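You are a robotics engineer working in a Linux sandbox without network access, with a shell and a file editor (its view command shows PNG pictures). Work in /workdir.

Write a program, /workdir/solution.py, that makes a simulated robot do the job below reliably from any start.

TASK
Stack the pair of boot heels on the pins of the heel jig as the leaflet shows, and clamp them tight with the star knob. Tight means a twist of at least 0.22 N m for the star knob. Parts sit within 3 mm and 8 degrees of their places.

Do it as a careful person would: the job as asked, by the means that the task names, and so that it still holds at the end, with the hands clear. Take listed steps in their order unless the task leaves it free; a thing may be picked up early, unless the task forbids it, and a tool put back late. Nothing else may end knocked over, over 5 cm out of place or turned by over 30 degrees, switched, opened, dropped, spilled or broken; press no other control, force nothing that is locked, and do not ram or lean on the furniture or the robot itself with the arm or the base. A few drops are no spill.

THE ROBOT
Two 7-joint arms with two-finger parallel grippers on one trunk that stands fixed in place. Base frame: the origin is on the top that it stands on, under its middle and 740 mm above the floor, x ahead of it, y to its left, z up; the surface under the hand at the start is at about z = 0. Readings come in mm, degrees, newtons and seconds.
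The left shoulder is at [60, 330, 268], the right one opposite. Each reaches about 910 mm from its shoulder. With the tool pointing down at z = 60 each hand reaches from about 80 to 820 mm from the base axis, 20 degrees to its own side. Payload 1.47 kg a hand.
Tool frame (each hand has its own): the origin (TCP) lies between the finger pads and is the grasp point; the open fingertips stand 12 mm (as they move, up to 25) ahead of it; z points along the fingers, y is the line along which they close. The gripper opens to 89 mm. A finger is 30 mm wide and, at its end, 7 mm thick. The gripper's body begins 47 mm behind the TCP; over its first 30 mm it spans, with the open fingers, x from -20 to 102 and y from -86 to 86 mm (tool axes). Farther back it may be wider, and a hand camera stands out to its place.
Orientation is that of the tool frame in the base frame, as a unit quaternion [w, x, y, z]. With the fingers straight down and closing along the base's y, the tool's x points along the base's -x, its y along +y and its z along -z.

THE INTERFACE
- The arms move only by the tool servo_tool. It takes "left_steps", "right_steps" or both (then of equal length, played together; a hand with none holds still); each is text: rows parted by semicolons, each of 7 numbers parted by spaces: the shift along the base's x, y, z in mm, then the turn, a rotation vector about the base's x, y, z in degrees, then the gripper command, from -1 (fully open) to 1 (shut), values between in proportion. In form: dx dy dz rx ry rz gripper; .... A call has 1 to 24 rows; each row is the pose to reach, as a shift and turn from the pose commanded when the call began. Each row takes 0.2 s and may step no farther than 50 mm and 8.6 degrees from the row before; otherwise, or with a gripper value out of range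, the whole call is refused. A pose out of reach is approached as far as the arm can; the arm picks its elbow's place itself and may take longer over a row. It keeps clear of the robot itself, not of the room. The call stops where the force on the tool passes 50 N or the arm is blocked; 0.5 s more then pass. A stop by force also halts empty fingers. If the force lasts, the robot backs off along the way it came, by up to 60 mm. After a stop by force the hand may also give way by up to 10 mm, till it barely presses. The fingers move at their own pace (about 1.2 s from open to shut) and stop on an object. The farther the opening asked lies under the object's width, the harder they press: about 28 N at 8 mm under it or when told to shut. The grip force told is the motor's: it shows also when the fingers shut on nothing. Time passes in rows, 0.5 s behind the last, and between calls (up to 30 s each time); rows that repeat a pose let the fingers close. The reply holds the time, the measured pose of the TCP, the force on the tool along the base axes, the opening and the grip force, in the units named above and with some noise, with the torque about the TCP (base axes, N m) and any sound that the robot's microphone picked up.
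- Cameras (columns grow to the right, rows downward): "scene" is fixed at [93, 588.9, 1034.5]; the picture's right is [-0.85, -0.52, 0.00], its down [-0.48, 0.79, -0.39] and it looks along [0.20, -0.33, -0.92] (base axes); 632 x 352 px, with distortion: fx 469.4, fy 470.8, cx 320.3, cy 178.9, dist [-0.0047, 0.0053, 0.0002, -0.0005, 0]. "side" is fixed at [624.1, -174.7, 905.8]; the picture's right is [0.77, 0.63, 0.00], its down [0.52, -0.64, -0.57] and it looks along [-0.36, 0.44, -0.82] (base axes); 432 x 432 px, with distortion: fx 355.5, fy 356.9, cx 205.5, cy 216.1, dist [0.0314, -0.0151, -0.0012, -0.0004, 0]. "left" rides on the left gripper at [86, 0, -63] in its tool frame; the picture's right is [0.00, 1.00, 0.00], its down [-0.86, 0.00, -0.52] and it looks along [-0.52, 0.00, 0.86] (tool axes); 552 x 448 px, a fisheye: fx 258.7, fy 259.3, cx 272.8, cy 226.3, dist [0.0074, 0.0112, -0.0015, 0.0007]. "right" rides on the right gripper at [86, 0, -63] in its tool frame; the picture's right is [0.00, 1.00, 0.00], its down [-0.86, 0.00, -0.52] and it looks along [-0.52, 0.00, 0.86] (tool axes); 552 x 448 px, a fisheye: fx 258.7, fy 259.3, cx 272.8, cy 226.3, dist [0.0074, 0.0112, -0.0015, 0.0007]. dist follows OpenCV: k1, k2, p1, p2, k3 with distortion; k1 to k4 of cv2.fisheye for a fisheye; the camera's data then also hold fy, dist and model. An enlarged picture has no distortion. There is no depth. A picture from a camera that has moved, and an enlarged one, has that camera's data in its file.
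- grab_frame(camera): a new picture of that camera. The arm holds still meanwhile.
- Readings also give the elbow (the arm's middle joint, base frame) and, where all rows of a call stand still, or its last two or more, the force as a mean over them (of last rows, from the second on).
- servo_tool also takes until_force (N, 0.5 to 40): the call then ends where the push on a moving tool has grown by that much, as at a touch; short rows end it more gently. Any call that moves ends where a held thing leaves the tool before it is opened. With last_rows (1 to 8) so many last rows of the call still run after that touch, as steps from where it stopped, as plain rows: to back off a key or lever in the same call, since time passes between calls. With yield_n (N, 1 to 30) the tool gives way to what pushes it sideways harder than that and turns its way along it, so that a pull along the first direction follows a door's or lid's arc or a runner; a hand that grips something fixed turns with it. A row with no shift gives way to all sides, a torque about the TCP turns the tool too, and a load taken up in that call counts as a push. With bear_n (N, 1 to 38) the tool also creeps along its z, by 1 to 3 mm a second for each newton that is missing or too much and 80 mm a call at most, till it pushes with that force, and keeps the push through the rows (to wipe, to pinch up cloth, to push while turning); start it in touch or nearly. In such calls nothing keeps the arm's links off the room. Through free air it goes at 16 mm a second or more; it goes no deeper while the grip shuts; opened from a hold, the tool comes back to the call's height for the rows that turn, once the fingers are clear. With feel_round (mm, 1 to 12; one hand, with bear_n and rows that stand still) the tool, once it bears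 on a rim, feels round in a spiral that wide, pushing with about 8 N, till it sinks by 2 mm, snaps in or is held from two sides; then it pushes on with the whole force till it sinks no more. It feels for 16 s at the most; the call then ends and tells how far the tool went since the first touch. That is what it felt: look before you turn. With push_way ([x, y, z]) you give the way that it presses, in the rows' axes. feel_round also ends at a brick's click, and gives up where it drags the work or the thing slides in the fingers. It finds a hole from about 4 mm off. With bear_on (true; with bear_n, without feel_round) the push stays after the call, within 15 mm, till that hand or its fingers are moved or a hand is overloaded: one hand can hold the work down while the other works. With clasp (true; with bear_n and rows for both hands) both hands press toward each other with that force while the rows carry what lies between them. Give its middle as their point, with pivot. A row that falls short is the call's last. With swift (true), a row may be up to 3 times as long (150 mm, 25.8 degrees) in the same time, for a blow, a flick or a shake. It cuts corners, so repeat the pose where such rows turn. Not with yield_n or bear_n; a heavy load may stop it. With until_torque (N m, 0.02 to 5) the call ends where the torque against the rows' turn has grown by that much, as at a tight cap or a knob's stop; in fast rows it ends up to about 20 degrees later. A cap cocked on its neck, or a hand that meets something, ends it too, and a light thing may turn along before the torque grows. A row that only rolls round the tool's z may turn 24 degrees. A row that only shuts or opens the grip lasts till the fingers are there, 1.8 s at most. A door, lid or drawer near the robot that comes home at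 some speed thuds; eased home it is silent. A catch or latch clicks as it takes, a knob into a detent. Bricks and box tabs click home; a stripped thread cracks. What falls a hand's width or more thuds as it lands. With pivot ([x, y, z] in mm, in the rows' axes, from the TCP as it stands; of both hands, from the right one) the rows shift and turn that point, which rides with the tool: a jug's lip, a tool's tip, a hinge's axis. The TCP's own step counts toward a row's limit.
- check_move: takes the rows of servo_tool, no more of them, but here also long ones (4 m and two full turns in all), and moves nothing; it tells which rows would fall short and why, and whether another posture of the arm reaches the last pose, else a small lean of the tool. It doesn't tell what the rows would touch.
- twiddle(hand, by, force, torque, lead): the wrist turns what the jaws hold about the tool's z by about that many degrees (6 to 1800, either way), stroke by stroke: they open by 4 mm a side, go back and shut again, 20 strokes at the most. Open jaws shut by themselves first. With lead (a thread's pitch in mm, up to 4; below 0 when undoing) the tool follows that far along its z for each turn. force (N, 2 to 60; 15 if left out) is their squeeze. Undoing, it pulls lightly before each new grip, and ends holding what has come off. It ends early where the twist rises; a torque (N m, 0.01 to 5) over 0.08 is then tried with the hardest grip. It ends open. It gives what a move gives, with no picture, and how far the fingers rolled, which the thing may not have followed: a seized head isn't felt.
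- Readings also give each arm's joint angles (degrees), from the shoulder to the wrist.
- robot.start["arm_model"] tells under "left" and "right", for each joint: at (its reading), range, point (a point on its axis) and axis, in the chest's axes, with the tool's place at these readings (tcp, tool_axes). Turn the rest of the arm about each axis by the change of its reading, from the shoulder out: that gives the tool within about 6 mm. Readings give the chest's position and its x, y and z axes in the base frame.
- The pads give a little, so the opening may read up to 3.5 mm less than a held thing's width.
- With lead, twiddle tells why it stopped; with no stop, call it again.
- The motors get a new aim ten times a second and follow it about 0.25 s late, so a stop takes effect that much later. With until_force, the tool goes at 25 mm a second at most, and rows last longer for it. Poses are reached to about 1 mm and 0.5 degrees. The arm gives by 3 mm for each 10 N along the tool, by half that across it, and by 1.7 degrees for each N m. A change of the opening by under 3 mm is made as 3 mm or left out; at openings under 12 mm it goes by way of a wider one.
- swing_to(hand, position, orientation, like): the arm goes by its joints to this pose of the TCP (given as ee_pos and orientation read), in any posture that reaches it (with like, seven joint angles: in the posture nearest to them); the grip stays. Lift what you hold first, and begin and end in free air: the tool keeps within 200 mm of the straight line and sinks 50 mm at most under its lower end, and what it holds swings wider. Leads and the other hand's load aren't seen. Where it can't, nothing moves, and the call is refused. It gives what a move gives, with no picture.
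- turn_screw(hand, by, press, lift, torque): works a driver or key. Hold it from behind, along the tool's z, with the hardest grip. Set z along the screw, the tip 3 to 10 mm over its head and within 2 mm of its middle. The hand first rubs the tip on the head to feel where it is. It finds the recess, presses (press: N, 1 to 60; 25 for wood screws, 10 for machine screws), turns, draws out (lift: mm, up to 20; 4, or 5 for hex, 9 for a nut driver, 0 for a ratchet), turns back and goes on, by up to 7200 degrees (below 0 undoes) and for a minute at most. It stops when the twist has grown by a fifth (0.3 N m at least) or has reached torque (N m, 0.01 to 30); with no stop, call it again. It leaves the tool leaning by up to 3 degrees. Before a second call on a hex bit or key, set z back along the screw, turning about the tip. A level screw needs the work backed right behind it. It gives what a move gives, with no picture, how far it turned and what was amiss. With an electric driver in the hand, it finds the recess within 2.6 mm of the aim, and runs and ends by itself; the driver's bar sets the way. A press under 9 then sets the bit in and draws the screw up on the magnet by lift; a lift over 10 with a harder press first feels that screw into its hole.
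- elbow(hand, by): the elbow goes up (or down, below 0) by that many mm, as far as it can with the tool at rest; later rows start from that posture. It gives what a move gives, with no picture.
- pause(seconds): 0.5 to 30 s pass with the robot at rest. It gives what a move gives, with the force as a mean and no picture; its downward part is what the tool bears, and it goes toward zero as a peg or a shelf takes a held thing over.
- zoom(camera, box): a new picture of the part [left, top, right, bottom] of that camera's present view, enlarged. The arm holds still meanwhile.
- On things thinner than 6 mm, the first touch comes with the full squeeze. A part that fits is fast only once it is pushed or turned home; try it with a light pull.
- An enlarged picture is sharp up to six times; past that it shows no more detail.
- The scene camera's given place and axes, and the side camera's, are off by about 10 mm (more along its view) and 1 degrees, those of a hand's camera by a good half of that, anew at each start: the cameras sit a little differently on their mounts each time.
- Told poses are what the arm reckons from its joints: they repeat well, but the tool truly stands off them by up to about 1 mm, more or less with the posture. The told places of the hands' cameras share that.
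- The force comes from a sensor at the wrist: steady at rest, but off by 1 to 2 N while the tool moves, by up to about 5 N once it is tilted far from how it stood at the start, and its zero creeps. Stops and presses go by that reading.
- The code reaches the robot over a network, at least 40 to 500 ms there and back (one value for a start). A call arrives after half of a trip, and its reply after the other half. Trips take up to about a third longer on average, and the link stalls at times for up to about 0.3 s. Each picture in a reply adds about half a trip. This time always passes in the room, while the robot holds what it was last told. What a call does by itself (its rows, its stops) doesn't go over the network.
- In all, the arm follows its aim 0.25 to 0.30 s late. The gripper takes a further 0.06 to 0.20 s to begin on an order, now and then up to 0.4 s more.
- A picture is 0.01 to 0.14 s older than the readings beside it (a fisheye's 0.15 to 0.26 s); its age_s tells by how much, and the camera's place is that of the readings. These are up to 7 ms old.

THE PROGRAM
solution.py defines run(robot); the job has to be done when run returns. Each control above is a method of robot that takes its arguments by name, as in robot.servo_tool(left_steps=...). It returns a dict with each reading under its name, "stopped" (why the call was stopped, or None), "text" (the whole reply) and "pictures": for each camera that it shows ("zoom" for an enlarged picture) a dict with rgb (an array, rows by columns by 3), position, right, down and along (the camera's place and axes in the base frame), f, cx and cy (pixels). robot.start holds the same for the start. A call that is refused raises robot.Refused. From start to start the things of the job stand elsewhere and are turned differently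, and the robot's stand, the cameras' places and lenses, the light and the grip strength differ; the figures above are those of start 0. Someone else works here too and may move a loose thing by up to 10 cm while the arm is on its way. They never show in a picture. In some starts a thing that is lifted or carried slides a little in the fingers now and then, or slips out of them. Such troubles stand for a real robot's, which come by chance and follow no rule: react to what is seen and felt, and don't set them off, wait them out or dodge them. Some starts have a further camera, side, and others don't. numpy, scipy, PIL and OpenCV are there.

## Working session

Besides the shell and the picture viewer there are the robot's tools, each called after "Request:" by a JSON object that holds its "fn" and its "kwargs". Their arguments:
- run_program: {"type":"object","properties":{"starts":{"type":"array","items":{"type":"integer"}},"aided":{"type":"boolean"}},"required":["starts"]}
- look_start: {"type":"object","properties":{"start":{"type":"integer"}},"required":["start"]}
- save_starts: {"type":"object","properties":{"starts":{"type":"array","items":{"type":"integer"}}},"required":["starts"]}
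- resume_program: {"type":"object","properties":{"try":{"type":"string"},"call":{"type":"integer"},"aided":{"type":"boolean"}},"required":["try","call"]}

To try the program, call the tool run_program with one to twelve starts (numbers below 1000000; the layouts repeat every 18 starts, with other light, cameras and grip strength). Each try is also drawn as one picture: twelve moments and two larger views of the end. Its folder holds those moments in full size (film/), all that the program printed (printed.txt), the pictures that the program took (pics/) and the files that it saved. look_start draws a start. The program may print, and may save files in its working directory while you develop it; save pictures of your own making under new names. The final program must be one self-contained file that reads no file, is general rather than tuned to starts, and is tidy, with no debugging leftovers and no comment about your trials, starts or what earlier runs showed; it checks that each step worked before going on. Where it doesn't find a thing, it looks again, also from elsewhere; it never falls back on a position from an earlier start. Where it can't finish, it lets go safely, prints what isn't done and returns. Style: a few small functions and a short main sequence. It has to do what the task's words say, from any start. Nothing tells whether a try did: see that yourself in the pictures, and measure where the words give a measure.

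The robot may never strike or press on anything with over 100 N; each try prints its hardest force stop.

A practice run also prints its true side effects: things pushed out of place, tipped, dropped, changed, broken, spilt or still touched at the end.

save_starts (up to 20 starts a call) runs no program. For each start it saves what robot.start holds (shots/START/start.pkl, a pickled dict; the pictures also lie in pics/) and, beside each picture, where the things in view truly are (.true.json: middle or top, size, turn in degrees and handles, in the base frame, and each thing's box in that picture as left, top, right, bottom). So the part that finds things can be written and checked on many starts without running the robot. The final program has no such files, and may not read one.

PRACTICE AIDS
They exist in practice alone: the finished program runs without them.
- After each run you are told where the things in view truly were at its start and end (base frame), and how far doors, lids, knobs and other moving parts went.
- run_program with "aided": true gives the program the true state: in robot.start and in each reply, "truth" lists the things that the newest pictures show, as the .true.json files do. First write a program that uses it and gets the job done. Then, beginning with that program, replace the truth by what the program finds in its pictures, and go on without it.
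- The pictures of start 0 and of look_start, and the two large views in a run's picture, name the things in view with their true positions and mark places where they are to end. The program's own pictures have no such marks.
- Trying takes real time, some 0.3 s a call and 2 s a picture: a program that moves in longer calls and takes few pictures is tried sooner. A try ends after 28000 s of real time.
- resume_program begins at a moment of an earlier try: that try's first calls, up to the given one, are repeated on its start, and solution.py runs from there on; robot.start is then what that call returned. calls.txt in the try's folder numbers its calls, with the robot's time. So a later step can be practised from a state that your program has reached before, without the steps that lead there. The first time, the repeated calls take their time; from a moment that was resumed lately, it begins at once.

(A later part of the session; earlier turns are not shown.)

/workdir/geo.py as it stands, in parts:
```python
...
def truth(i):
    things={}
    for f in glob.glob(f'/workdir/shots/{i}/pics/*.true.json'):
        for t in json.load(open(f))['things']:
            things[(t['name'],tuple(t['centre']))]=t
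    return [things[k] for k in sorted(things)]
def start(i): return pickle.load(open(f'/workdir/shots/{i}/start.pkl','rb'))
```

```bash
cd /workdir && ls && ls runs src && cat src/p1.py
```

```text
e1.py
e2.py
e3.py
e4.py
e5.py
e6.py
e7.py
fit0.py
geo.py
kin.py
lib0.py
mont.py
pics
runs
shots
solution.py
src
start0
t1.py
v
x3.npy
runs:
002_start3
003_start3
004_start3
005_start3

src:
p1.py
p2.py
"""Stack two boot heels on the heel jig and clamp them with the star knob.

Lengths are in mm, angles in degrees. A pose is a 4 x 4 matrix in the base frame.
A part's own frame lies in the middle of its underside.
"""
from collections import namedtuple
from dataclasses import dataclass

import cv2
import numpy as np
from scipy import fft
from scipy.ndimage import gaussian_filter1d, maximum_filter
from scipy.optimize import least_squares
from scipy.spatial.transform import Rotation


class Trouble(Exception):
    """A step went wrong."""


# ---------------------------------------------------------------- poses

def turn(rotation_vector):
    return Rotation.from_rotvec(rotation_vector, degrees=True).as_matrix()


def turn_between(a, b):
    """The rotation vector, in base axes, that takes pose a's axes to pose b's."""
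    return Rotation.from_matrix(b[:3, :3] @ a[:3, :3].T).as_rotvec(degrees=True)


def frame(position, axes):
    pose = np.eye(4)
    pose[:3, :3], pose[:3, 3] = axes, position
    return pose


def at(x=0.0, y=0.0, z=0.0, yaw=0.0, pitch=0.0):
    return frame([x, y, z], turn([0, 0, yaw]) @ turn([0, pitch, 0]))


def nudged(pose, step):
    """The pose after a shift and a turn (six numbers) along its own axes."""
    return pose @ frame(step[:3], turn(step[3:6]))


def at_height(pose, z):
    return at(z=z - pose[2, 3]) @ pose


def levelled(pose, z):
    return at(pose[0, 3], pose[1, 3], z, yaw_of(pose))


def carry(pose, points):
    return np.asarray(points, float) @ pose[:3, :3].T + pose[:3, 3]


def yaw_of(pose):
    return np.degrees(np.arctan2(pose[1, 0], pose[0, 0]))


def lean_of(pose):
    return np.degrees(np.arccos(min(1.0, abs(pose[2, 2]))))


def apart(a, b):
    """The level distance between two poses."""
    return np.linalg.norm(a[:2, 3] - b[:2, 3])


def wrap(angle, period=360.0):
    return (angle + period / 2) % period - period / 2


# ---------------------------------------------------------------- shapes

def contour(corners, spacing=1.5):
    """Evenly spaced points round a polygon, with their outward normals (rows: x, y, nx, ny)."""
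    corners = np.vstack([corners, corners[:1]])
    sides = np.diff(corners, axis=0)
    lengths = np.linalg.norm(sides, axis=1)
    run = np.r_[0, np.cumsum(lengths)]
    along = np.arange(spacing / 2, run[-1], spacing)
    k = np.searchsorted(run, along) - 1
    way = sides[k] / lengths[k, None]
    return np.c_[corners[k] + way * (along - run[k])[:, None], way[:, 1], -way[:, 0]]


def arc(x, y, radius, start=0, end=357, count=120):
    angle = np.radians(np.linspace(start, end, count))
    return np.c_[x + radius * np.cos(angle), y + radius * np.sin(angle)]


def heel_rim(half):
    """A heel's outline: round at the back, its straight breast towards +x."""
    breast = [[29, 1 - half], [31, 3 - half], [31, half - 3], [29, half - 1]]
    return contour(np.vstack([arc(-3, 0, half, 90, 270), breast]))


def bores(*circles):
    return np.vstack([np.zeros((0, 4))] + [contour(arc(*c), 1.0) for c in circles])


@dataclass(frozen=True, eq=False)
class Part:
    name: str
    rim: np.ndarray       # the outline of its top face
    holes: np.ndarray
    height: float
    wall: float           # how far its side reaches down from the top face
    rest: float           # the height of its underside where it is laid out
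    symmetry: float       # it looks the same after this turn
    colour: tuple         # ranges of log(red / green), log(green / blue) and log(light) against the table


def lift(name, half, height, colour):
    return Part(name, heel_rim(half), bores((-14, 0, 2.9), (14, 0, 2.9)), height, height, 21, 360, colour)


ANY, GREY = (-9, 9), (-0.13, 0.13)
LIFTS = (lift("rubber top piece", 26.5, 7, (GREY, GREY, (-9, -0.55))),
         lift("dark leather lift", 27.0, 6, ((0.26, 0.6), (0.05, 0.5), (-9, -0.1))),
         lift("pale leather lift", 27.5, 6, ((0.06, 0.26), (0.18, 0.55), (-0.6, 9))),
         lift("fibre seat lift", 28.0, 6, ((0.6, 1.6), (-0.1, 0.5), ANY)))
PLATE = Part("press plate", contour(np.array([[78, -26], [78, 26], [-78, 26], [-78, -26]]), 2.5),
             bores((0, 0, 4.8), *[(x, y, 3.6) for x in (-43, 43) for y in (-14, 14)]),
             8, 8, 14, 180, ((-1, -0.12), (-1, -0.12), ANY))
SPACER = Part("brass spacer", contour(arc(0, 0, 12), 1.0), bores((0, 0, 4.5)),
              10, 10, 0, 15, ((-0.1, 0.45), (0.2, 2), ANY))
KNOB = Part("star knob", contour(arc(0, 0, 20.4 + 2.6 * np.cos(np.radians(np.arange(120) * 18))), 1.0),
            bores(), 27, 13, 0, 60, (GREY, GREY, ANY))

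HEEL_Y = {"right": -43.0, "left": 43.0}
JIG_TOP, PIN_TOP, STUD_TOP = 12.0, 43.0, 67.5
PRINT = Part("printed heel outline", heel_rim(29.45), bores(), 0, 0, JIG_TOP, 360, (GREY, GREY, ANY))
JIG = Part("heel jig", np.vstack([PRINT.rim + [0, y, 0, 0] for y in HEEL_Y.values()]), bores(),
           0, 0, JIG_TOP, 360, (GREY, GREY, ANY))
```

```bash
cd /workdir && cat src/p2.py && cat t1.py && cat geo.py && cat kin.py && cat lib0.py && cat mont.py
```

```text
# ---------------------------------------------------------------- seeing

Sighting = namedtuple("Sighting", "score pose view")


class View:
    """A picture and the camera that took it. mount corrects the camera's told place."""

    def __init__(self, picture, mount=np.zeros(6), tool=None, opening=None):
        self.lens, self.mount, self.tool, self.opening = picture, mount, tool, opening
        self.told = frame(picture["position"], np.c_[picture["right"], picture["down"], picture["along"]])
        self.image = np.log(picture["rgb"].astype(np.float32) + 6)

    @property
    def eye(self):
        return nudged(self.told, self.mount)[:3, 3]

    def pixels(self, points, mount=None):
        camera, lens = nudged(self.told, self.mount if mount is None else mount), self.lens
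        local = (points - camera[:3, 3]) @ camera[:3, :3]
        ray = local[..., :2] / np.maximum(local[..., 2:], 1e-3)
        r = np.linalg.norm(ray, axis=-1, keepdims=True) + 1e-9
        if lens.get("model") == "fisheye":
            angle = np.arctan(r)
            ray = ray * angle * np.polyval([*lens["dist"][::-1], 1], angle ** 2) / r
        elif "dist" in lens:
            ray = ray * np.polyval([*lens["dist"][1::-1], 1], np.minimum(r, 1.2) ** 2)
        return ray * [lens["f"], lens.get("fy", lens["f"])] + [lens["cx"] - 0.5, lens["cy"] - 0.5]

    def shows(self, points):
        """Which points lie in the picture and clear of the fingers."""
        pixel = self.pixels(points)
        inside = ((pixel > 3) & (pixel < np.array(self.image.shape[1::-1]) - 4)).all(-1)
        if self.lens.get("model") == "fisheye":
            inside &= np.linalg.norm(pixel - [self.lens["cx"], self.lens["cy"]], axis=-1) < 1.05 * self.lens["f"]
        if self.tool is not None:
            covered = np.zeros(self.image.shape[:2], np.uint8)
            for box in finger_boxes(self.opening, margin=1.0):
                corners = self.pixels(carry(self.tool, box)).clip(-9999, 9999)
                cv2.fillConvexPoly(covered, cv2.convexHull(corners.round().astype(np.int32)), 1)
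            inside &= sample(covered, pixel) == 0
        return inside


def fingertip(opening):
    """How far the fingertips stand ahead of the TCP; they swing on links."""
    return np.sqrt(54 ** 2 - (opening / 2 - 9.5) ** 2) - 28.8


def finger_boxes(opening, margin):
    """The corners of each finger's pad and knuckle in the tool frame."""
    tip, face = fingertip(opening), opening / 2
    spans = [((face - margin, face + 9 + margin), (tip - 45, tip + margin)),
             ((face + 3, face + 15 + margin), (tip - 45, tip - 7)),
             ((face - 3, face + 45), (tip - 75, tip - 40))]
    return [[[x, sign * y, z] for x in (-15 - margin, 15 + margin) for y in ys for z in zs]
            for sign in (-1, 1) for ys, zs in spans]


def sample(image, pixels):
    grid = pixels.reshape(-1, pixels.shape[-2], 2).astype(np.float32)
    values = cv2.remap(image, grid, None, cv2.INTER_LINEAR, borderMode=cv2.BORDER_REPLICATE)
    return values.reshape(pixels.shape[:-1] + image.shape[2:])


def edge_field(image, blur):
    """The edges' directions as doubled angles, of length near one where an edge is clear."""
    smooth = cv2.GaussianBlur(image, (0, 0), 0.8)
    gx, gy = (cv2.Sobel(smooth, cv2.CV_32F, *order, scale=1 / 8) for order in ((1, 0), (0, 1)))
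    field = np.dstack([(gx * gx - gy * gy).mean(2), (2 * gx * gy).mean(2), (gx * gx + gy * gy).mean(2)])
    field = field[..., :2] / (field[..., 2:] + 0.025 ** 2)
    return cv2.GaussianBlur(field, (0, 0), blur)


def doubled(normals):
    x, y = normals[..., 0], normals[..., 1]
    return np.stack([x * x - y * y, 2 * x * y], -1)


def colour_of(logs):
    return np.concatenate([-np.diff(logs, axis=-1), logs.mean(-1, keepdims=True)], -1)


def table_colour(view):
    """The commonest colour among the picture's lighter pixels."""
    colours = colour_of(view.image[::4, ::4].reshape(-1, 3))
    colours = colours[colours[:, 2] > np.percentile(colours[:, 2], 35)]
    grey = np.median(colours, 0)
    for width in (0.12, 0.08, 0.05):
        grey = np.median(colours[np.linalg.norm(colours[:, :2] - grey[:2], axis=1) < width], 0)
    return grey


def has_colour(view, part, pose, grey):
    inside = np.vstack([part.rim[:, :2] * share for share in (0.6, 0.8)])
    points = carry(pose, np.c_[inside, np.full(len(inside), part.height)])
    colour = np.median(colour_of(sample(view.image, view.pixels(points))), 0) - grey
    return all(low < value < high for value, (low, high) in zip(colour, part.colour))


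def spot(view, part, z, area, cell=2.0):
    """Where the part's shape and colour show, lying flat at height z in area (x0, y0, x1, y1)."""
    xs, ys = np.arange(area[0], area[2], cell), np.arange(area[1], area[3], cell)
    ground = np.dstack([*np.meshgrid(xs, ys), np.full((len(ys), len(xs)), z + part.height)])
    field = edge_field(sample(view.image, view.pixels(ground)), 0.7) * view.shows(ground)[..., None]
    radius = np.linalg.norm(part.rim[:, :2], axis=1).max() / cell
    size = [fft.next_fast_len(n + int(radius) + 2) for n in field.shape[:2]]
    spectrum = fft.fft2((field @ [1, 1j]).astype(np.complex64), size)
    yaws, scores = np.arange(0, part.symmetry, min(15, 90 / radius)), []
    for yaw in yaws:
        axes = turn([0, 0, yaw])[:2, :2]
        cells = (part.rim[:, :2] @ axes.T / cell).round().astype(int)
        kernel = np.zeros(size, np.complex64)
        np.add.at(kernel, (cells[:, 1], cells[:, 0]), doubled(part.rim[:, 2:] @ axes.T) @ [1, 1j] / len(cells))
        scores.append(fft.ifft2(spectrum * fft.fft2(kernel).conj()).real[:len(ys), :len(xs)].copy())
    best, which, grey = np.max(scores, 0), np.argmax(scores, 0), table_colour(view)
    peaks = np.argwhere((best == maximum_filter(best, int(min(radius, 30 / cell)))) & (best > 0.35))
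    found = [Sighting(best[r, c], at(xs[c], ys[r], z, yaws[which[r, c]]), view) for r, c in peaks]
    return sorted((s for s in found if has_colour(view, part, s.pose, grey)), key=lambda s: -s.score)


def visible_edges(view, pieces, pose):
    """Points and directions, in the pose's frame, along the edges of pieces (part, offset) that show."""
    points, ways = [], []
    for part, offset in pieces:
        eye = carry(np.linalg.inv(pose @ offset), view.eye)
        sight = eye - np.c_[part.rim[:, :2], np.full(len(part.rim), part.height)]
        facing = (sight[:, :2] * part.rim[:, 2:]).sum(1) / sight[:, 2] * part.wall > 1.5
        for curve, z in ((part.rim, part.height), (part.holes, part.height),
                         (part.rim[facing], part.height - part.wall)):
            points.append(carry(offset, np.c_[curve[:, :2], np.full(len(curve), z)]))
            ways.append(np.c_[-curve[:, 3], curve[:, 2], np.zeros(len(curve))] @ offset[:3, :3].T)
    points, ways = np.vstack(points), np.vstack(ways)
    keep = view.shows(carry(pose, points))
    if keep.sum() < 20:
        raise Trouble(f"the {pieces[0][0].name} is out of view")
    return points[keep], ways[keep]


def project_edges(view, pose, points, ways):
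    """The edge points' pixels, their normals in the picture, and the pixels to a millimetre."""
    pixel = view.pixels(carry(pose, points))
    way = view.pixels(carry(pose, points + 0.1 * ways)) - pixel
    normal = way[:, ::-1] * [1, -1] / (np.linalg.norm(way, axis=1, keepdims=True) + 1e-9)
    return pixel, normal, 10 * np.percentile(np.linalg.norm(way, axis=1), 80)


def best_pose(view, pieces, poses):
    """The one of the poses at which the pieces' edges fall best on those of the picture."""
    middle = poses[len(poses) // 2]
    points, ways = visible_edges(view, pieces, middle)
    _, normal, scale = project_edges(view, middle, points, ways)
    shrink = min(1.0, 2 / scale)
    field = edge_field(cv2.resize(view.image, None, fx=shrink, fy=shrink, interpolation=cv2.INTER_AREA), 1.0)
    pixels = (view.pixels(np.array([carry(pose, points) for pose in poses])) + 0.5) * shrink - 0.5
    return poses[np.argmax((sample(field, pixels) * doubled(normal)).sum((1, 2)))]


def match_edges(view, pieces, pose, reach):
    """For each edge point, the pixel of the clearest edge (or printed line) within reach of it."""
    points, ways = visible_edges(view, pieces, pose)
    pixel, normal, scale = project_edges(view, pose, points, ways)
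    span = reach * scale + 1
    steps = np.arange(-span - 5, span + 5, 0.5)
    across = pixel[:, None] + steps[:, None] * normal[:, None]
    along = (normal[:, ::-1] * [1, -1])[:, None]
    profile = np.mean([sample(view.image, across + k * along) for k in (-2, -1, 0, 1, 2)], 0)
    if pieces[0][0].wall == 0:
        width = 2 * max(0.8, 0.3 * scale)
        strength = gaussian_filter1d(profile.mean(2), width, order=2) * width
    else:
        strength = np.linalg.norm(gaussian_filter1d(profile, 2.4, axis=1, order=1), axis=2)
    peak = np.where(abs(steps) <= span, strength * np.exp(-0.5 * (steps / span) ** 2), -1).argmax(1)
    before, top, after = (strength[np.arange(len(peak)), peak + k] for k in (-1, 0, 1))
    offset = steps[peak] + 0.25 * (after - before) / np.maximum(2 * top - before - after, 1e-6)
    clear = (top >= before) & (top >= after) & (top > 0.004)
    return points, pixel + (offset * clear)[:, None] * normal, normal * (clear / scale)[:, None]


def misfit(view, pose, match, mount=None):
    points, pixel, normal = match
    return ((view.pixels(carry(pose, points), mount) - pixel) * normal).sum(1)


def fit(view, pieces, pose, doubt, reaches=(2.5, 1.5, 1.0, 0.6)):
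    """Draw the pieces onto the picture's edges. doubt: how far each of the pose's six numbers may be off.

    The score of the sighting is the share of the edges that were met."""
    doubt, step = np.array(doubt, float), np.zeros(6)
    for reach in reaches:
        match = match_edges(view, pieces, nudged(pose, step * doubt), reach)
        step = least_squares(lambda s: np.r_[misfit(view, nudged(pose, s * doubt), match), 0.3 * s], step,
                             loss=robust(len(match[0]), reach / 4), max_nfev=12).x
    pose = nudged(pose, step * doubt)
    match = match_edges(view, pieces, pose, 1.5)
    met = (abs(misfit(view, pose, match)) < 0.4) & match[2].any(1)
    return Sighting(met.mean(), pose, view)


def robust(count, width):
    """A loss that forgives outliers among the first count residuals and is square for the rest."""
    def loss(z):
        soft = np.where(np.arange(len(z)) < count, 1 / width ** 2, 1e-9)
        u = 1 + z * soft
        return np.array([np.log1p(z * soft) / soft, 1 / u, -soft / u ** 2])
    return loss


def alone(part):
    return [(part, np.eye(4))]
import sys,time
exec(open('src/p1.py').read()+open('src/p2.py').read())
from geo import start,truth
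np.set_printoptions(precision=2,suppress=True,linewidth=200)
def tool(s,side):
    q=s[side+'_orientation'];return frame(s[side+'_ee_pos'],Rotation.from_quat([*q[1:],q[0]]).as_matrix())
for i in range(18):
    s=start(i);T=truth(i);t0=time.time()
    v=View(s['pictures']['right'],tool=tool(s,'right'),opening=88.9)
    out=[]
    for part in (*LIFTS,PLATE,SPACER,KNOB,JIG):
        f=spot(v,part,part.rest,(50,-450,600,700))
        o=[]
        for g in f[:3]:
            d=min([np.linalg.norm(g.pose[:2,3]-t['centre'][:2]) for t in T if t['name']==part.name]+[999])
            o.append('%.2f%s'%(g.score,'' if d<15 else '!(%d,%d)'%tuple(g.pose[:2,3])))
        out.append(part.name[:4]+' '+' '.join(o))
    print(i,' | '.join(out),'%.1fs'%(time.time()-t0))
import numpy as np, cv2, json, pickle, glob
def proj(pic,P):
    P=np.asarray(P,float)-np.array(pic['position'])
    x,y,z=P@np.array(pic['right']),P@np.array(pic['down']),P@np.array(pic['along'])
    z=np.maximum(z,1e-6);a,b=x/z,y/z
    m=pic.get('model')
    if m=='fisheye':
        r=np.hypot(a,b)+1e-12;t=np.arctan(r);k=pic['dist']
        s=t*(1+k[0]*t**2+k[1]*t**4+k[2]*t**6+k[3]*t**8)/r;a,b=a*s,b*s
    elif m=='radial':
        k1,k2,p1,p2,k3=pic['dist'];r2=a*a+b*b;s=1+k1*r2+k2*r2**2+k3*r2**3
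        a,b=a*s+2*p1*a*b+p2*(r2+2*a*a),b*s+p1*(r2+2*b*b)+2*p2*a*b
    return np.stack([pic['f']*a+pic['cx']-.5,pic.get('fy',pic['f'])*b+pic['cy']-.5],-1)
def load(f):
    f=f[:-4] if f.endswith('.png') else f
    p=json.load(open(f+'.json'));p['rgb']=cv2.imread(f+'.png')[:,:,::-1].copy();return p
def plane(pic,o,u,v,nu,nv):
    U,V=np.meshgrid(np.arange(nu),np.arange(nv))
    P=np.array(o)+U[...,None]*np.array(u)+V[...,None]*np.array(v)
    q=proj(pic,P).astype(np.float32)
    return cv2.remap(pic['rgb'],q[...,0],q[...,1],cv2.INTER_CUBIC)
def truth(i):
    things={}
    for f in glob.glob(f'/workdir/shots/{i}/pics/*.true.json'):
        for t in json.load(open(f))['things']:
            things[(t['name'],tuple(t['centre']))]=t
    return [things[k] for k in sorted(things)]
def start(i): return pickle.load(open(f'/workdir/shots/{i}/start.pkl','rb'))
import numpy as np
from scipy.spatial.transform import Rotation as Rot
from scipy.optimize import least_squares
class Kin:
    def __init__(s,st,side):
        m=st['arm_model'][side];s.at=np.array(m['at']);s.rng=np.array(m['range']);s.pt=np.array(m['point'])+[0,0,268];s.ax=np.array(m['axis']);s.ax/=np.linalg.norm(s.ax,axis=1)[:,None]
        s.tcp=np.array(m['tcp'])+[0,0,268];s.R=np.array(m['tool_axes']).T
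    def fk(s,q):
        R=np.eye(3);t=np.zeros(3);pts=[]
        for k in range(7):
            pts.append(R@s.pt[k]+t)
            Q=Rot.from_rotvec(s.ax[k]*np.radians(q[k]-s.at[k])).as_matrix()
            t=t+R@(s.pt[k]-Q@s.pt[k]);R=R@Q
        return R@s.tcp+t,R@s.R,np.array(pts)
    def ik(s,p,R,q0,w=0.002):
        def f(q):
            a,B,_=s.fk(q);return np.r_[a-p,3*Rot.from_matrix(B@R.T).as_rotvec(degrees=True),w*(q-q0)]
        r=least_squares(f,np.clip(q0,s.rng[:,0]+.1,s.rng[:,1]-.1),bounds=(s.rng[:,0],s.rng[:,1]))
        return r.x,np.linalg.norm(r.fun[:6])
import numpy as np, cv2, pickle
from scipy.spatial.transform import Rotation as Rot
def quat2R(q): return Rot.from_quat([q[1],q[2],q[3],q[0]]).as_matrix()
def down(yaw=0,pitch=0):
    return Rot.from_euler('z',yaw,degrees=True).as_matrix()@Rot.from_euler('y',pitch,degrees=True).as_matrix()@np.diag([-1.,1,-1])
class Arm:
    def __init__(s,robot,side):
        s.r=robot;s.side=side;s.p=np.array(robot.start[side+'_ee_pos']);s.R=quat2R(robot.start[side+'_orientation']);s.g=-1
    def go(s,p,R=None,g=None,step=40,hold=0,**kw):
        p=np.array(p,float);R=s.R if R is None else R
        if g is not None:s.g=g
        rv=Rot.from_matrix(R@s.R.T).as_rotvec(degrees=True);d=p-s.p
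        n=int(max(1,np.ceil(np.linalg.norm(d)/step),np.ceil(np.linalg.norm(rv)/8)))
        assert n+hold<=24
        rows=[' '.join('%.2f'%v for v in [*(d*min(k,n)/n),*(rv*min(k,n)/n),s.g]) for k in range(1,n+1+hold)]
        out=s.r.servo_tool(**{s.side+'_steps':';'.join(rows)},**kw)
        s.p,s.R=p,R
        if out['stopped']:
            s.p=np.array(out[s.side+'_ee_pos']);s.R=quat2R(out[s.side+'_orientation'])
        s.out=out
        return out
import sys,cv2,numpy as np
def mont(files,out,cols=3,rot=False,h=None):
    ims=[cv2.imread(f) if isinstance(f,str) else f for f in files]
    if rot: ims=[i[::-1,::-1] for i in ims]
    if h: ims=[cv2.resize(i,(int(i.shape[1]*h/i.shape[0]),h),interpolation=cv2.INTER_AREA if h<i.shape[0] else cv2.INTER_CUBIC) for i in ims]
    H=max(i.shape[0] for i in ims);W=max(i.shape[1] for i in ims)
    rows=(len(ims)+cols-1)//cols
    M=np.zeros((rows*H,cols*W,3),np.uint8)
    for k,i in enumerate(ims):
        M[k//cols*H:k//cols*H+i.shape[0],k%cols*W:k%cols*W+i.shape[1]]=i
        if isinstance(files[k],str): cv2.putText(M,files[k].split('/')[-1][:-4],(k%cols*W+3,k//cols*H+14),0,0.5,(0,255,255),1)
    cv2.imwrite(out,M)
if __name__=='__main__':
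    mont(sys.argv[5:],sys.argv[1],int(sys.argv[2]),sys.argv[3]=='r',int(sys.argv[4]) or None)
```

```bash
cd /workdir && cat solution.py && ls start0/pics && cat fit0.py && python -c "
from geo import *
for t in truth(0): print(t)
s=start(0); print(s.keys()); print(s['arm_model']['right'])
"
```

```text
import numpy as np, cv2, json, pickle, glob
def proj(pic,P):
    P=np.asarray(P,float)-np.array(pic['position'])
    x,y,z=P@np.array(pic['right']),P@np.array(pic['down']),P@np.array(pic['along'])
    z=np.maximum(z,1e-6);a,b=x/z,y/z
    m=pic.get('model')
    if m=='fisheye':
        r=np.hypot(a,b)+1e-12;t=np.arctan(r);k=pic['dist']
        s=t*(1+k[0]*t**2+k[1]*t**4+k[2]*t**6+k[3]*t**8)/r;a,b=a*s,b*s
    elif m=='radial':
        k1,k2,p1,p2,k3=pic['dist'];r2=a*a+b*b;s=1+k1*r2+k2*r2**2+k3*r2**3
        a,b=a*s+2*p1*a*b+p2*(r2+2*a*a),b*s+p1*(r2+2*b*b)+2*p2*a*b
    return np.stack([pic['f']*a+pic['cx'],pic.get('fy',pic['f'])*b+pic['cy']],-1)
def load(f):
    f=f[:-4] if f.endswith('.png') else f
    p=json.load(open(f+'.json'));p['rgb']=cv2.imread(f+'.png')[:,:,::-1].copy();return p
def plane(pic,o,u,v,nu,nv):
    U,V=np.meshgrid(np.arange(nu),np.arange(nv))
    P=np.array(o)+U[...,None]*np.array(u)+V[...,None]*np.array(v)
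    q=proj(pic,P).astype(np.float32)
    return cv2.remap(pic['rgb'],q[...,0],q[...,1],cv2.INTER_CUBIC)
def truth(i):
    things={}
    for f in glob.glob(f'/workdir/shots/{i}/pics/*.true.json'):
        for t in json.load(open(f))['things']:
            things[(t['name'],tuple(t['centre']))]=t
    return [things[k] for k in sorted(things)]
def start(i): return pickle.load(open(f'/workdir/shots/{i}/start.pkl','rb'))
import numpy as np, cv2, pickle
from scipy.spatial.transform import Rotation as Rot
def quat2R(q): return Rot.from_quat([q[1],q[2],q[3],q[0]]).as_matrix()
def down(yaw=0,pitch=0):
    return Rot.from_euler('z',yaw,degrees=True).as_matrix()@Rot.from_euler('y',pitch,degrees=True).as_matrix()@np.diag([-1.,1,-1])
class Arm:
    def __init__(s,robot,side):
        s.r=robot;s.side=side;s.p=np.array(robot.start[side+'_ee_pos']);s.R=quat2R(robot.start[side+'_orientation']);s.g=-1
    def go(s,p,R=None,g=None,step=40,hold=0,**kw):
        p=np.array(p,float);R=s.R if R is None else R
        if g is not None:s.g=g
        rv=Rot.from_matrix(R@s.R.T).as_rotvec(degrees=True);d=p-s.p
        n=int(max(1,np.ceil(np.linalg.norm(d)/step),np.ceil(np.linalg.norm(rv)/8)))
        assert n+hold<=24
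        rows=[' '.join('%.2f'%v for v in [*(d*min(k,n)/n),*(rv*min(k,n)/n),s.g]) for k in range(1,n+1+hold)]
        out=s.r.servo_tool(**{s.side+'_steps':';'.join(rows)},**kw)
        s.p,s.R=p,R
        if out['stopped']:
            s.p=np.array(out[s.side+'_ee_pos']);s.R=quat2R(out[s.side+'_orientation'])
        s.out=out
        return out
import numpy as np
from scipy.spatial.transform import Rotation as Rot
from scipy.optimize import least_squares
class Kin:
    def __init__(s,st,side):
        m=st['arm_model'][side];s.at=np.array(m['at']);s.rng=np.array(m['range']);s.pt=np.array(m['point'])+[0,0,268];s.ax=np.array(m['axis']);s.ax/=np.linalg.norm(s.ax,axis=1)[:,None]
        s.tcp=np.array(m['tcp'])+[0,0,268];s.R=np.array(m['tool_axes']).T
    def fk(s,q):
        R=np.eye(3);t=np.zeros(3);pts=[]
        for k in range(7):
            pts.append(R@s.pt[k]+t)
            Q=Rot.from_rotvec(s.ax[k]*np.radians(q[k]-s.at[k])).as_matrix()
            t=t+R@(s.pt[k]-Q@s.pt[k]);R=R@Q
        return R@s.tcp+t,R@s.R,np.array(pts)
    def ik(s,p,R,q0,w=0.002):
        def f(q):
            a,B,_=s.fk(q);return np.r_[a-p,3*Rot.from_matrix(B@R.T).as_rotvec(degrees=True),w*(q-q0)]
        r=least_squares(f,np.clip(q0,s.rng[:,0]+.1,s.rng[:,1]-.1),bounds=(s.rng[:,0],s.rng[:,1]))
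        return r.x,np.linalg.norm(r.fun[:6])
def head(phi,pitch=0): return down(phi-180,pitch)
def quat(R):
    q=Rot.from_matrix(R).as_quat();return [float(q[3]),float(q[0]),float(q[1]),float(q[2])]
LOG=[]
def shot(a,cam,P,h):
    pic=a.r.grab_frame(camera=cam)['pictures'][cam]
    c=proj(pic,np.array(P,float));d=np.linalg.norm(np.array(P)-pic['position']);r=h/d*pic['f']
    z=a.r.zoom(camera=cam,box=[int(max(0,c[0]-r)),int(max(0,c[1]-r)),int(c[0]+r),int(c[1]+r)])
    LOG.append((z['pictures']['zoom'],a.p.copy(),a.R.copy(),a.out['right_grip_width']))
def sync(a,o):
    a.p=np.array(o[a.side+'_ee_pos']);a.R=quat2R(o[a.side+'_orientation']);a.out=o
def run(robot):
    a=Arm(robot,'right');K=Kin(robot.start,'right')
    a.go([330,-100,330])
    C=robot.start['pictures']['scene']['position']
    P=np.array([250,90,400.])
    v=(C-P)/np.linalg.norm(C-P)
    z=np.array([0,1.,0]);z-=v*(z@v);z/=np.linalg.norm(z)
    x=v
    R=np.c_[x,np.cross(z,x),z]
    a.go([300,0,400],head(90))
    a.go(P,R,g=-0.26,hold=6);sync(a,a.out);print(a.p,a.out['stopped'])
    shot(a,'scene',a.p-a.R[:,2]*40,100)
    a.go(a.p,g=-1,hold=6)
    shot(a,'scene',a.p-a.R[:,2]*40,100)
    a.go(a.p,R@Rot.from_euler('z',90,degrees=True).as_matrix(),g=-0.26,hold=6);sync(a,a.out);print(a.p,a.out['stopped'])
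    shot(a,'scene',a.p-a.R[:,2]*60+a.R[:,0]*40,120)
    a.go(P,R);a.go([300,-100,300],head(90));o=a.go([330,-260,150],head(0),hold=2);sync(a,o)
    print(o['right_joint angles'])
    for x in (260,230,200,190):
        for phi in (0,-60,60,90):
            print(x,phi,robot.check_move(right_steps='%f %f %f 0 0 %f -0.5'%(*(np.array([x,-315,43])-a.p),phi))['text'])
    q,e=K.ik(np.array([300,-300,150.]),head(0),np.array([20,-20,-20,140,160,-40,0.]));print(q,e)
    q,e=K.ik(np.array([300,-300,150.]),head(0),np.array([20,-20,-20,140,150,-40,-150.]));print(q,e)
    q,e=K.ik(np.array([300,-300,150.]),head(60),np.array([20,-20,-20,140,150,-40,90.]));print(q,e)
    q,e=K.ik(np.array([300,-300,150.]),head(60),np.array([-20,-20,20,140,-150,-40,90.]));print(q,e)
    o=robot.swing_to(hand='right',position=[300,-300,150],orientation=quat(head(60)),like=[float(t) for t in q]);sync(a,o)
    print(o['text'])
    for x in (260,230,200,190):
        for phi in (-60,-30,0,30):
            print(x,phi+60,robot.check_move(right_steps='%f %f %f 0 0 %f -0.5'%(*(np.array([x,-315,43])-a.p),phi))['text'])
    pickle.dump(LOG,open('log.pkl','wb'))
000_left.json
000_left.png
000_right.json
000_right.png
000_scene.json
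000_scene.png
000_side.json
000_side.png
from geo import *
from scipy.spatial.transform import Rotation as Rot
from scipy.optimize import least_squares
from scipy.ndimage import gaussian_filter1d
def cor(pic,c):
    A=np.array([pic['right'],pic['down'],pic['along']]).T
    B=A@Rot.from_rotvec(np.radians(c[3:6])).as_matrix()
    return dict(pic,position=pic['position']+A@c[:3],right=B[:,0],down=B[:,1],along=B[:,2])
def poly_pts(V,step=1.5,closed=True):
    P=[];T=[]
    for a,b,n in V:
        t=(np.arange(n)+.5)/n
        P.append(a+t[:,None]*(b-a));T.append(np.tile((b-a)/np.linalg.norm(b-a),(n,1)))
    return np.vstack(P),np.vstack(T)
def dshape(w,wb,front,xm,back):
    # x along the length toward the breast, origin between the holes
    a=np.radians(np.linspace(92,268,60))
    P=np.c_[xm+(xm+back)*np.cos(a),w*np.sin(a)];T=np.c_[-(xm+back)*np.sin(a),w*np.cos(a)];T/=np.linalg.norm(T,axis=1)[:,None]
    s=(front-4-xm)/(front-xm)
    A=np.array
    Q,U=poly_pts([(A([xm,-w]),A([front-4,-w+(w-wb)*s]),20),(A([front,-wb+4]),A([front,wb-4]),30),(A([front-4,w-(w-wb)*s]),A([xm,w]),20)])
    return np.vstack([P,Q]),np.vstack([T,U])
def circle(c,r,n=24):
    a=np.arange(n)*2*np.pi/n
    return np.c_[c[0]+r*np.cos(a),c[1]+r*np.sin(a)],np.c_[-np.sin(a),np.cos(a)]
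def place(PT,x,y,z,yaw):
    R=Rot.from_euler('z',yaw,degrees=True).as_matrix()
    P,T=PT
    return np.c_[P,np.zeros(len(P))]@R.T+[x,y,z],np.c_[T,np.zeros(len(P))]@R.T
def cat(*L): return np.vstack([l[0] for l in L]),np.vstack([l[1] for l in L])
def match(v,P,T,reach,kind):
    uv=proj(v,P);t=proj(v,P+.1*T)-uv;t/=np.linalg.norm(t,axis=1)[:,None];n=np.c_[t[:,1],-t[:,0]]
    sc=v['f']/np.median((P-v['position'])@v['along'] if 'model' not in v else np.linalg.norm(P-v['position'],axis=1))
    R=reach*sc+1;s=np.arange(-R-4,R+4.01,.5)
    im=np.log(v['rgb'].astype(np.float32)+8)
    prof=0
    for k in (-1.5,0,1.5):
        q=(uv[:,None]+s[None,:,None]*n[:,None]+k*t[:,None]).astype(np.float32)
        prof=prof+cv2.remap(im,q[...,0],q[...,1],cv2.INTER_LINEAR,borderMode=cv2.BORDER_REPLICATE)/3
    if kind=='line': r=gaussian_filter1d(prof.mean(2),2*max(.8,.3*sc),axis=1,order=2)
    else: r=np.linalg.norm(gaussian_filter1d(prof,2,axis=1,order=1),axis=2)
    r=r*np.exp(-.5*(s/R)**2);r[:,np.abs(s)>R]=-1
    k=np.clip(r.argmax(1),1,len(s)-2);i=np.arange(len(P))
    a,b,c=r[i,k-1],r[i,k],r[i,k+1]
    off=s[k]+.5*np.clip(.5*(a-c)/(a-2*b+c-1e-12),-1,1)
    H,W=im.shape[:2]
    ok=(uv[:,0]>3)&(uv[:,0]<W-4)&(uv[:,1]>3)&(uv[:,1]<H-4)&(np.abs(off)<R-.6)
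    return uv+off[:,None]*n,n,ok/sc
def draw(v,P,col=(0,255,0),im=None):
    im=np.ascontiguousarray(v['rgb'][:,:,::-1]) if im is None else im
    for q in proj(v,P): cv2.circle(im,(int(round(q[0]*4)),int(round(q[1]*4))),4,col,-1,cv2.LINE_AA,2)
    return im
{'name': 'brass spacer', 'centre': [487.0, -88.0, 5.0], 'size': [24.0, 24.0, 10.0], 'yaw': 70.0, 'tilt': 0, 'foot_top_z': [0.0, 10.0], 'box': [49, 286, 57, 295]}
{'name': 'dark leather lift', 'centre': [181.0, 26.0, 24.0], 'size': [54.0, 61.0, 6.0], 'yaw': -99.0, 'tilt': 0, 'foot_top_z': [21.0, 27.0]}
{'name': 'dark leather lift', 'centre': [206.0, 372.0, 24.0], 'size': [54.0, 61.0, 6.0], 'yaw': -69.0, 'tilt': 0, 'foot_top_z': [21.0, 27.0], 'box': [128, 201, 159, 233]}
{'name': 'die spring', 'centre': [421.0, -202.0, 31.0], 'size': [27.0, 27.0, 44.0], 'yaw': 90.0, 'tilt': 0, 'foot_top_z': [9.0, 53.0]}
{'name': 'fibre seat lift', 'centre': [271.0, 11.0, 24.0], 'size': [56.0, 62.0, 6.0], 'yaw': -102.0, 'tilt': 0, 'foot_top_z': [21.0, 27.0]}
{'name': 'fibre seat lift', 'centre': [292.0, 401.0, 24.0], 'size': [56.0, 62.0, 6.0], 'yaw': -72.0, 'tilt': 0, 'foot_top_z': [21.0, 27.0], 'box': [150, 240, 181, 269]}
{'name': 'heel leaflet', 'centre': [621.0, 245.0, 133.0], 'size': [420.0, 193.0, 265.0], 'yaw': -91.0, 'tilt': 0, 'foot_top_z': [0.0, 265.0], 'box': [61, 298, 224, 434]}
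{'name': 'hook punch', 'centre': [315.0, -202.0, 31.0], 'size': [18.0, 18.0, 44.0], 'yaw': 90.0, 'tilt': 0, 'foot_top_z': [9.0, 53.0]}
{'name': 'lift board', 'centre': [218.0, -27.0, 11.0], 'size': [180.0, 180.0, 21.0], 'yaw': -99.0, 'tilt': 0, 'foot_top_z': [0.0, 21.0], 'box': [40, 205, 58, 252]}
{'name': 'pale leather lift', 'centre': [176.0, 460.0, 24.0], 'size': [55.0, 62.0, 6.0], 'yaw': -72.0, 'tilt': 0, 'foot_top_z': [21.0, 27.0], 'box': [164, 186, 199, 221]}
{'name': 'pale leather lift', 'centre': [257.0, -80.0, 24.0], 'size': [55.0, 62.0, 6.0], 'yaw': -99.0, 'tilt': 0, 'foot_top_z': [21.0, 27.0]}
{'name': 'press plate', 'centre': [428.0, 125.0, 18.0], 'size': [156.0, 52.0, 8.0], 'yaw': -120.0, 'tilt': 0, 'foot_top_z': [14.0, 22.0], 'box': [66, 267, 115, 306]}
{'name': 'rubber top piece', 'centre': [166.0, -65.0, 25.0], 'size': [53.0, 60.0, 7.0], 'yaw': -96.0, 'tilt': 0, 'foot_top_z': [21.0, 28.0]}
{'name': 'rubber top piece', 'centre': [264.0, 489.0, 25.0], 'size': [53.0, 60.0, 7.0], 'yaw': -75.0, 'tilt': 0, 'foot_top_z': [21.0, 28.0], 'box': [187, 229, 218, 259]}
{'name': 'star knob', 'centre': [423.0, 280.0, 14.0], 'size': [47.0, 40.0, 27.0], 'yaw': -68.0, 'tilt': 0, 'foot_top_z': [0.0, 27.0]}
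{'name': 'wooden block', 'centre': [428.0, 125.0, 7.0], 'size': [100.0, 32.0, 14.0], 'yaw': -120.0, 'tilt': 0, 'foot_top_z': [0.0, 14.0], 'box': [77, 271, 107, 290]}
dict_keys(['stopped', 'text', 'time_s', 'left_ee_pos', 'left_orientation', 'left_ft_force', 'left_moment', 'left_grip_width', 'left_grasp_force', 'left_joint angles', 'left_elbow', 'right_ee_pos', 'right_orientation', 'right_ft_force', 'right_moment', 'right_grip_width', 'right_grasp_force', 'right_joint angles', 'right_elbow', 'chest position', 'chest axes', 'pictures', 'arm_model'])
{'at': [46.25, 6.1, 4.22, 98.47, -0.61, 75.49, -129.47], 'range': [[-175.0, 175.0], [-116.0, 118.0], [-175.0, 175.0], [-3.0, 181.0], [-175.0, 175.0], [-95.0, 178.0], [-175.0, 175.0]], 'point': [[60.0, -330.0, 0.0], [60.0, -330.0, 0.0], [81.5, -307.5, 291.4], [114.8, -267.2, 285.8], [338.2, 3.5, 274.7], [338.2, 3.5, 274.7], [386.6, 62.0, 177.7]], 'axis': [[0.0, 0.0, 1.0], [-0.7223, 0.6915, 0.0], [0.0735, 0.0768, 0.9943], [-0.771, 0.6368, 0.0078], [0.6148, 0.7475, -0.2514], [-0.7727, 0.6348, -0.0024], [0.0013, -0.0022, -1.0]], 'slides': [False, False, False, False, False, False, False], 'tcp': [386.8, 61.6, 27.9], 'tool_axes': [[-1.0, -0.0012, -0.0013], [-0.0011, 1.0, -0.0022], [0.0013, -0.0022, -1.0]]}
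```

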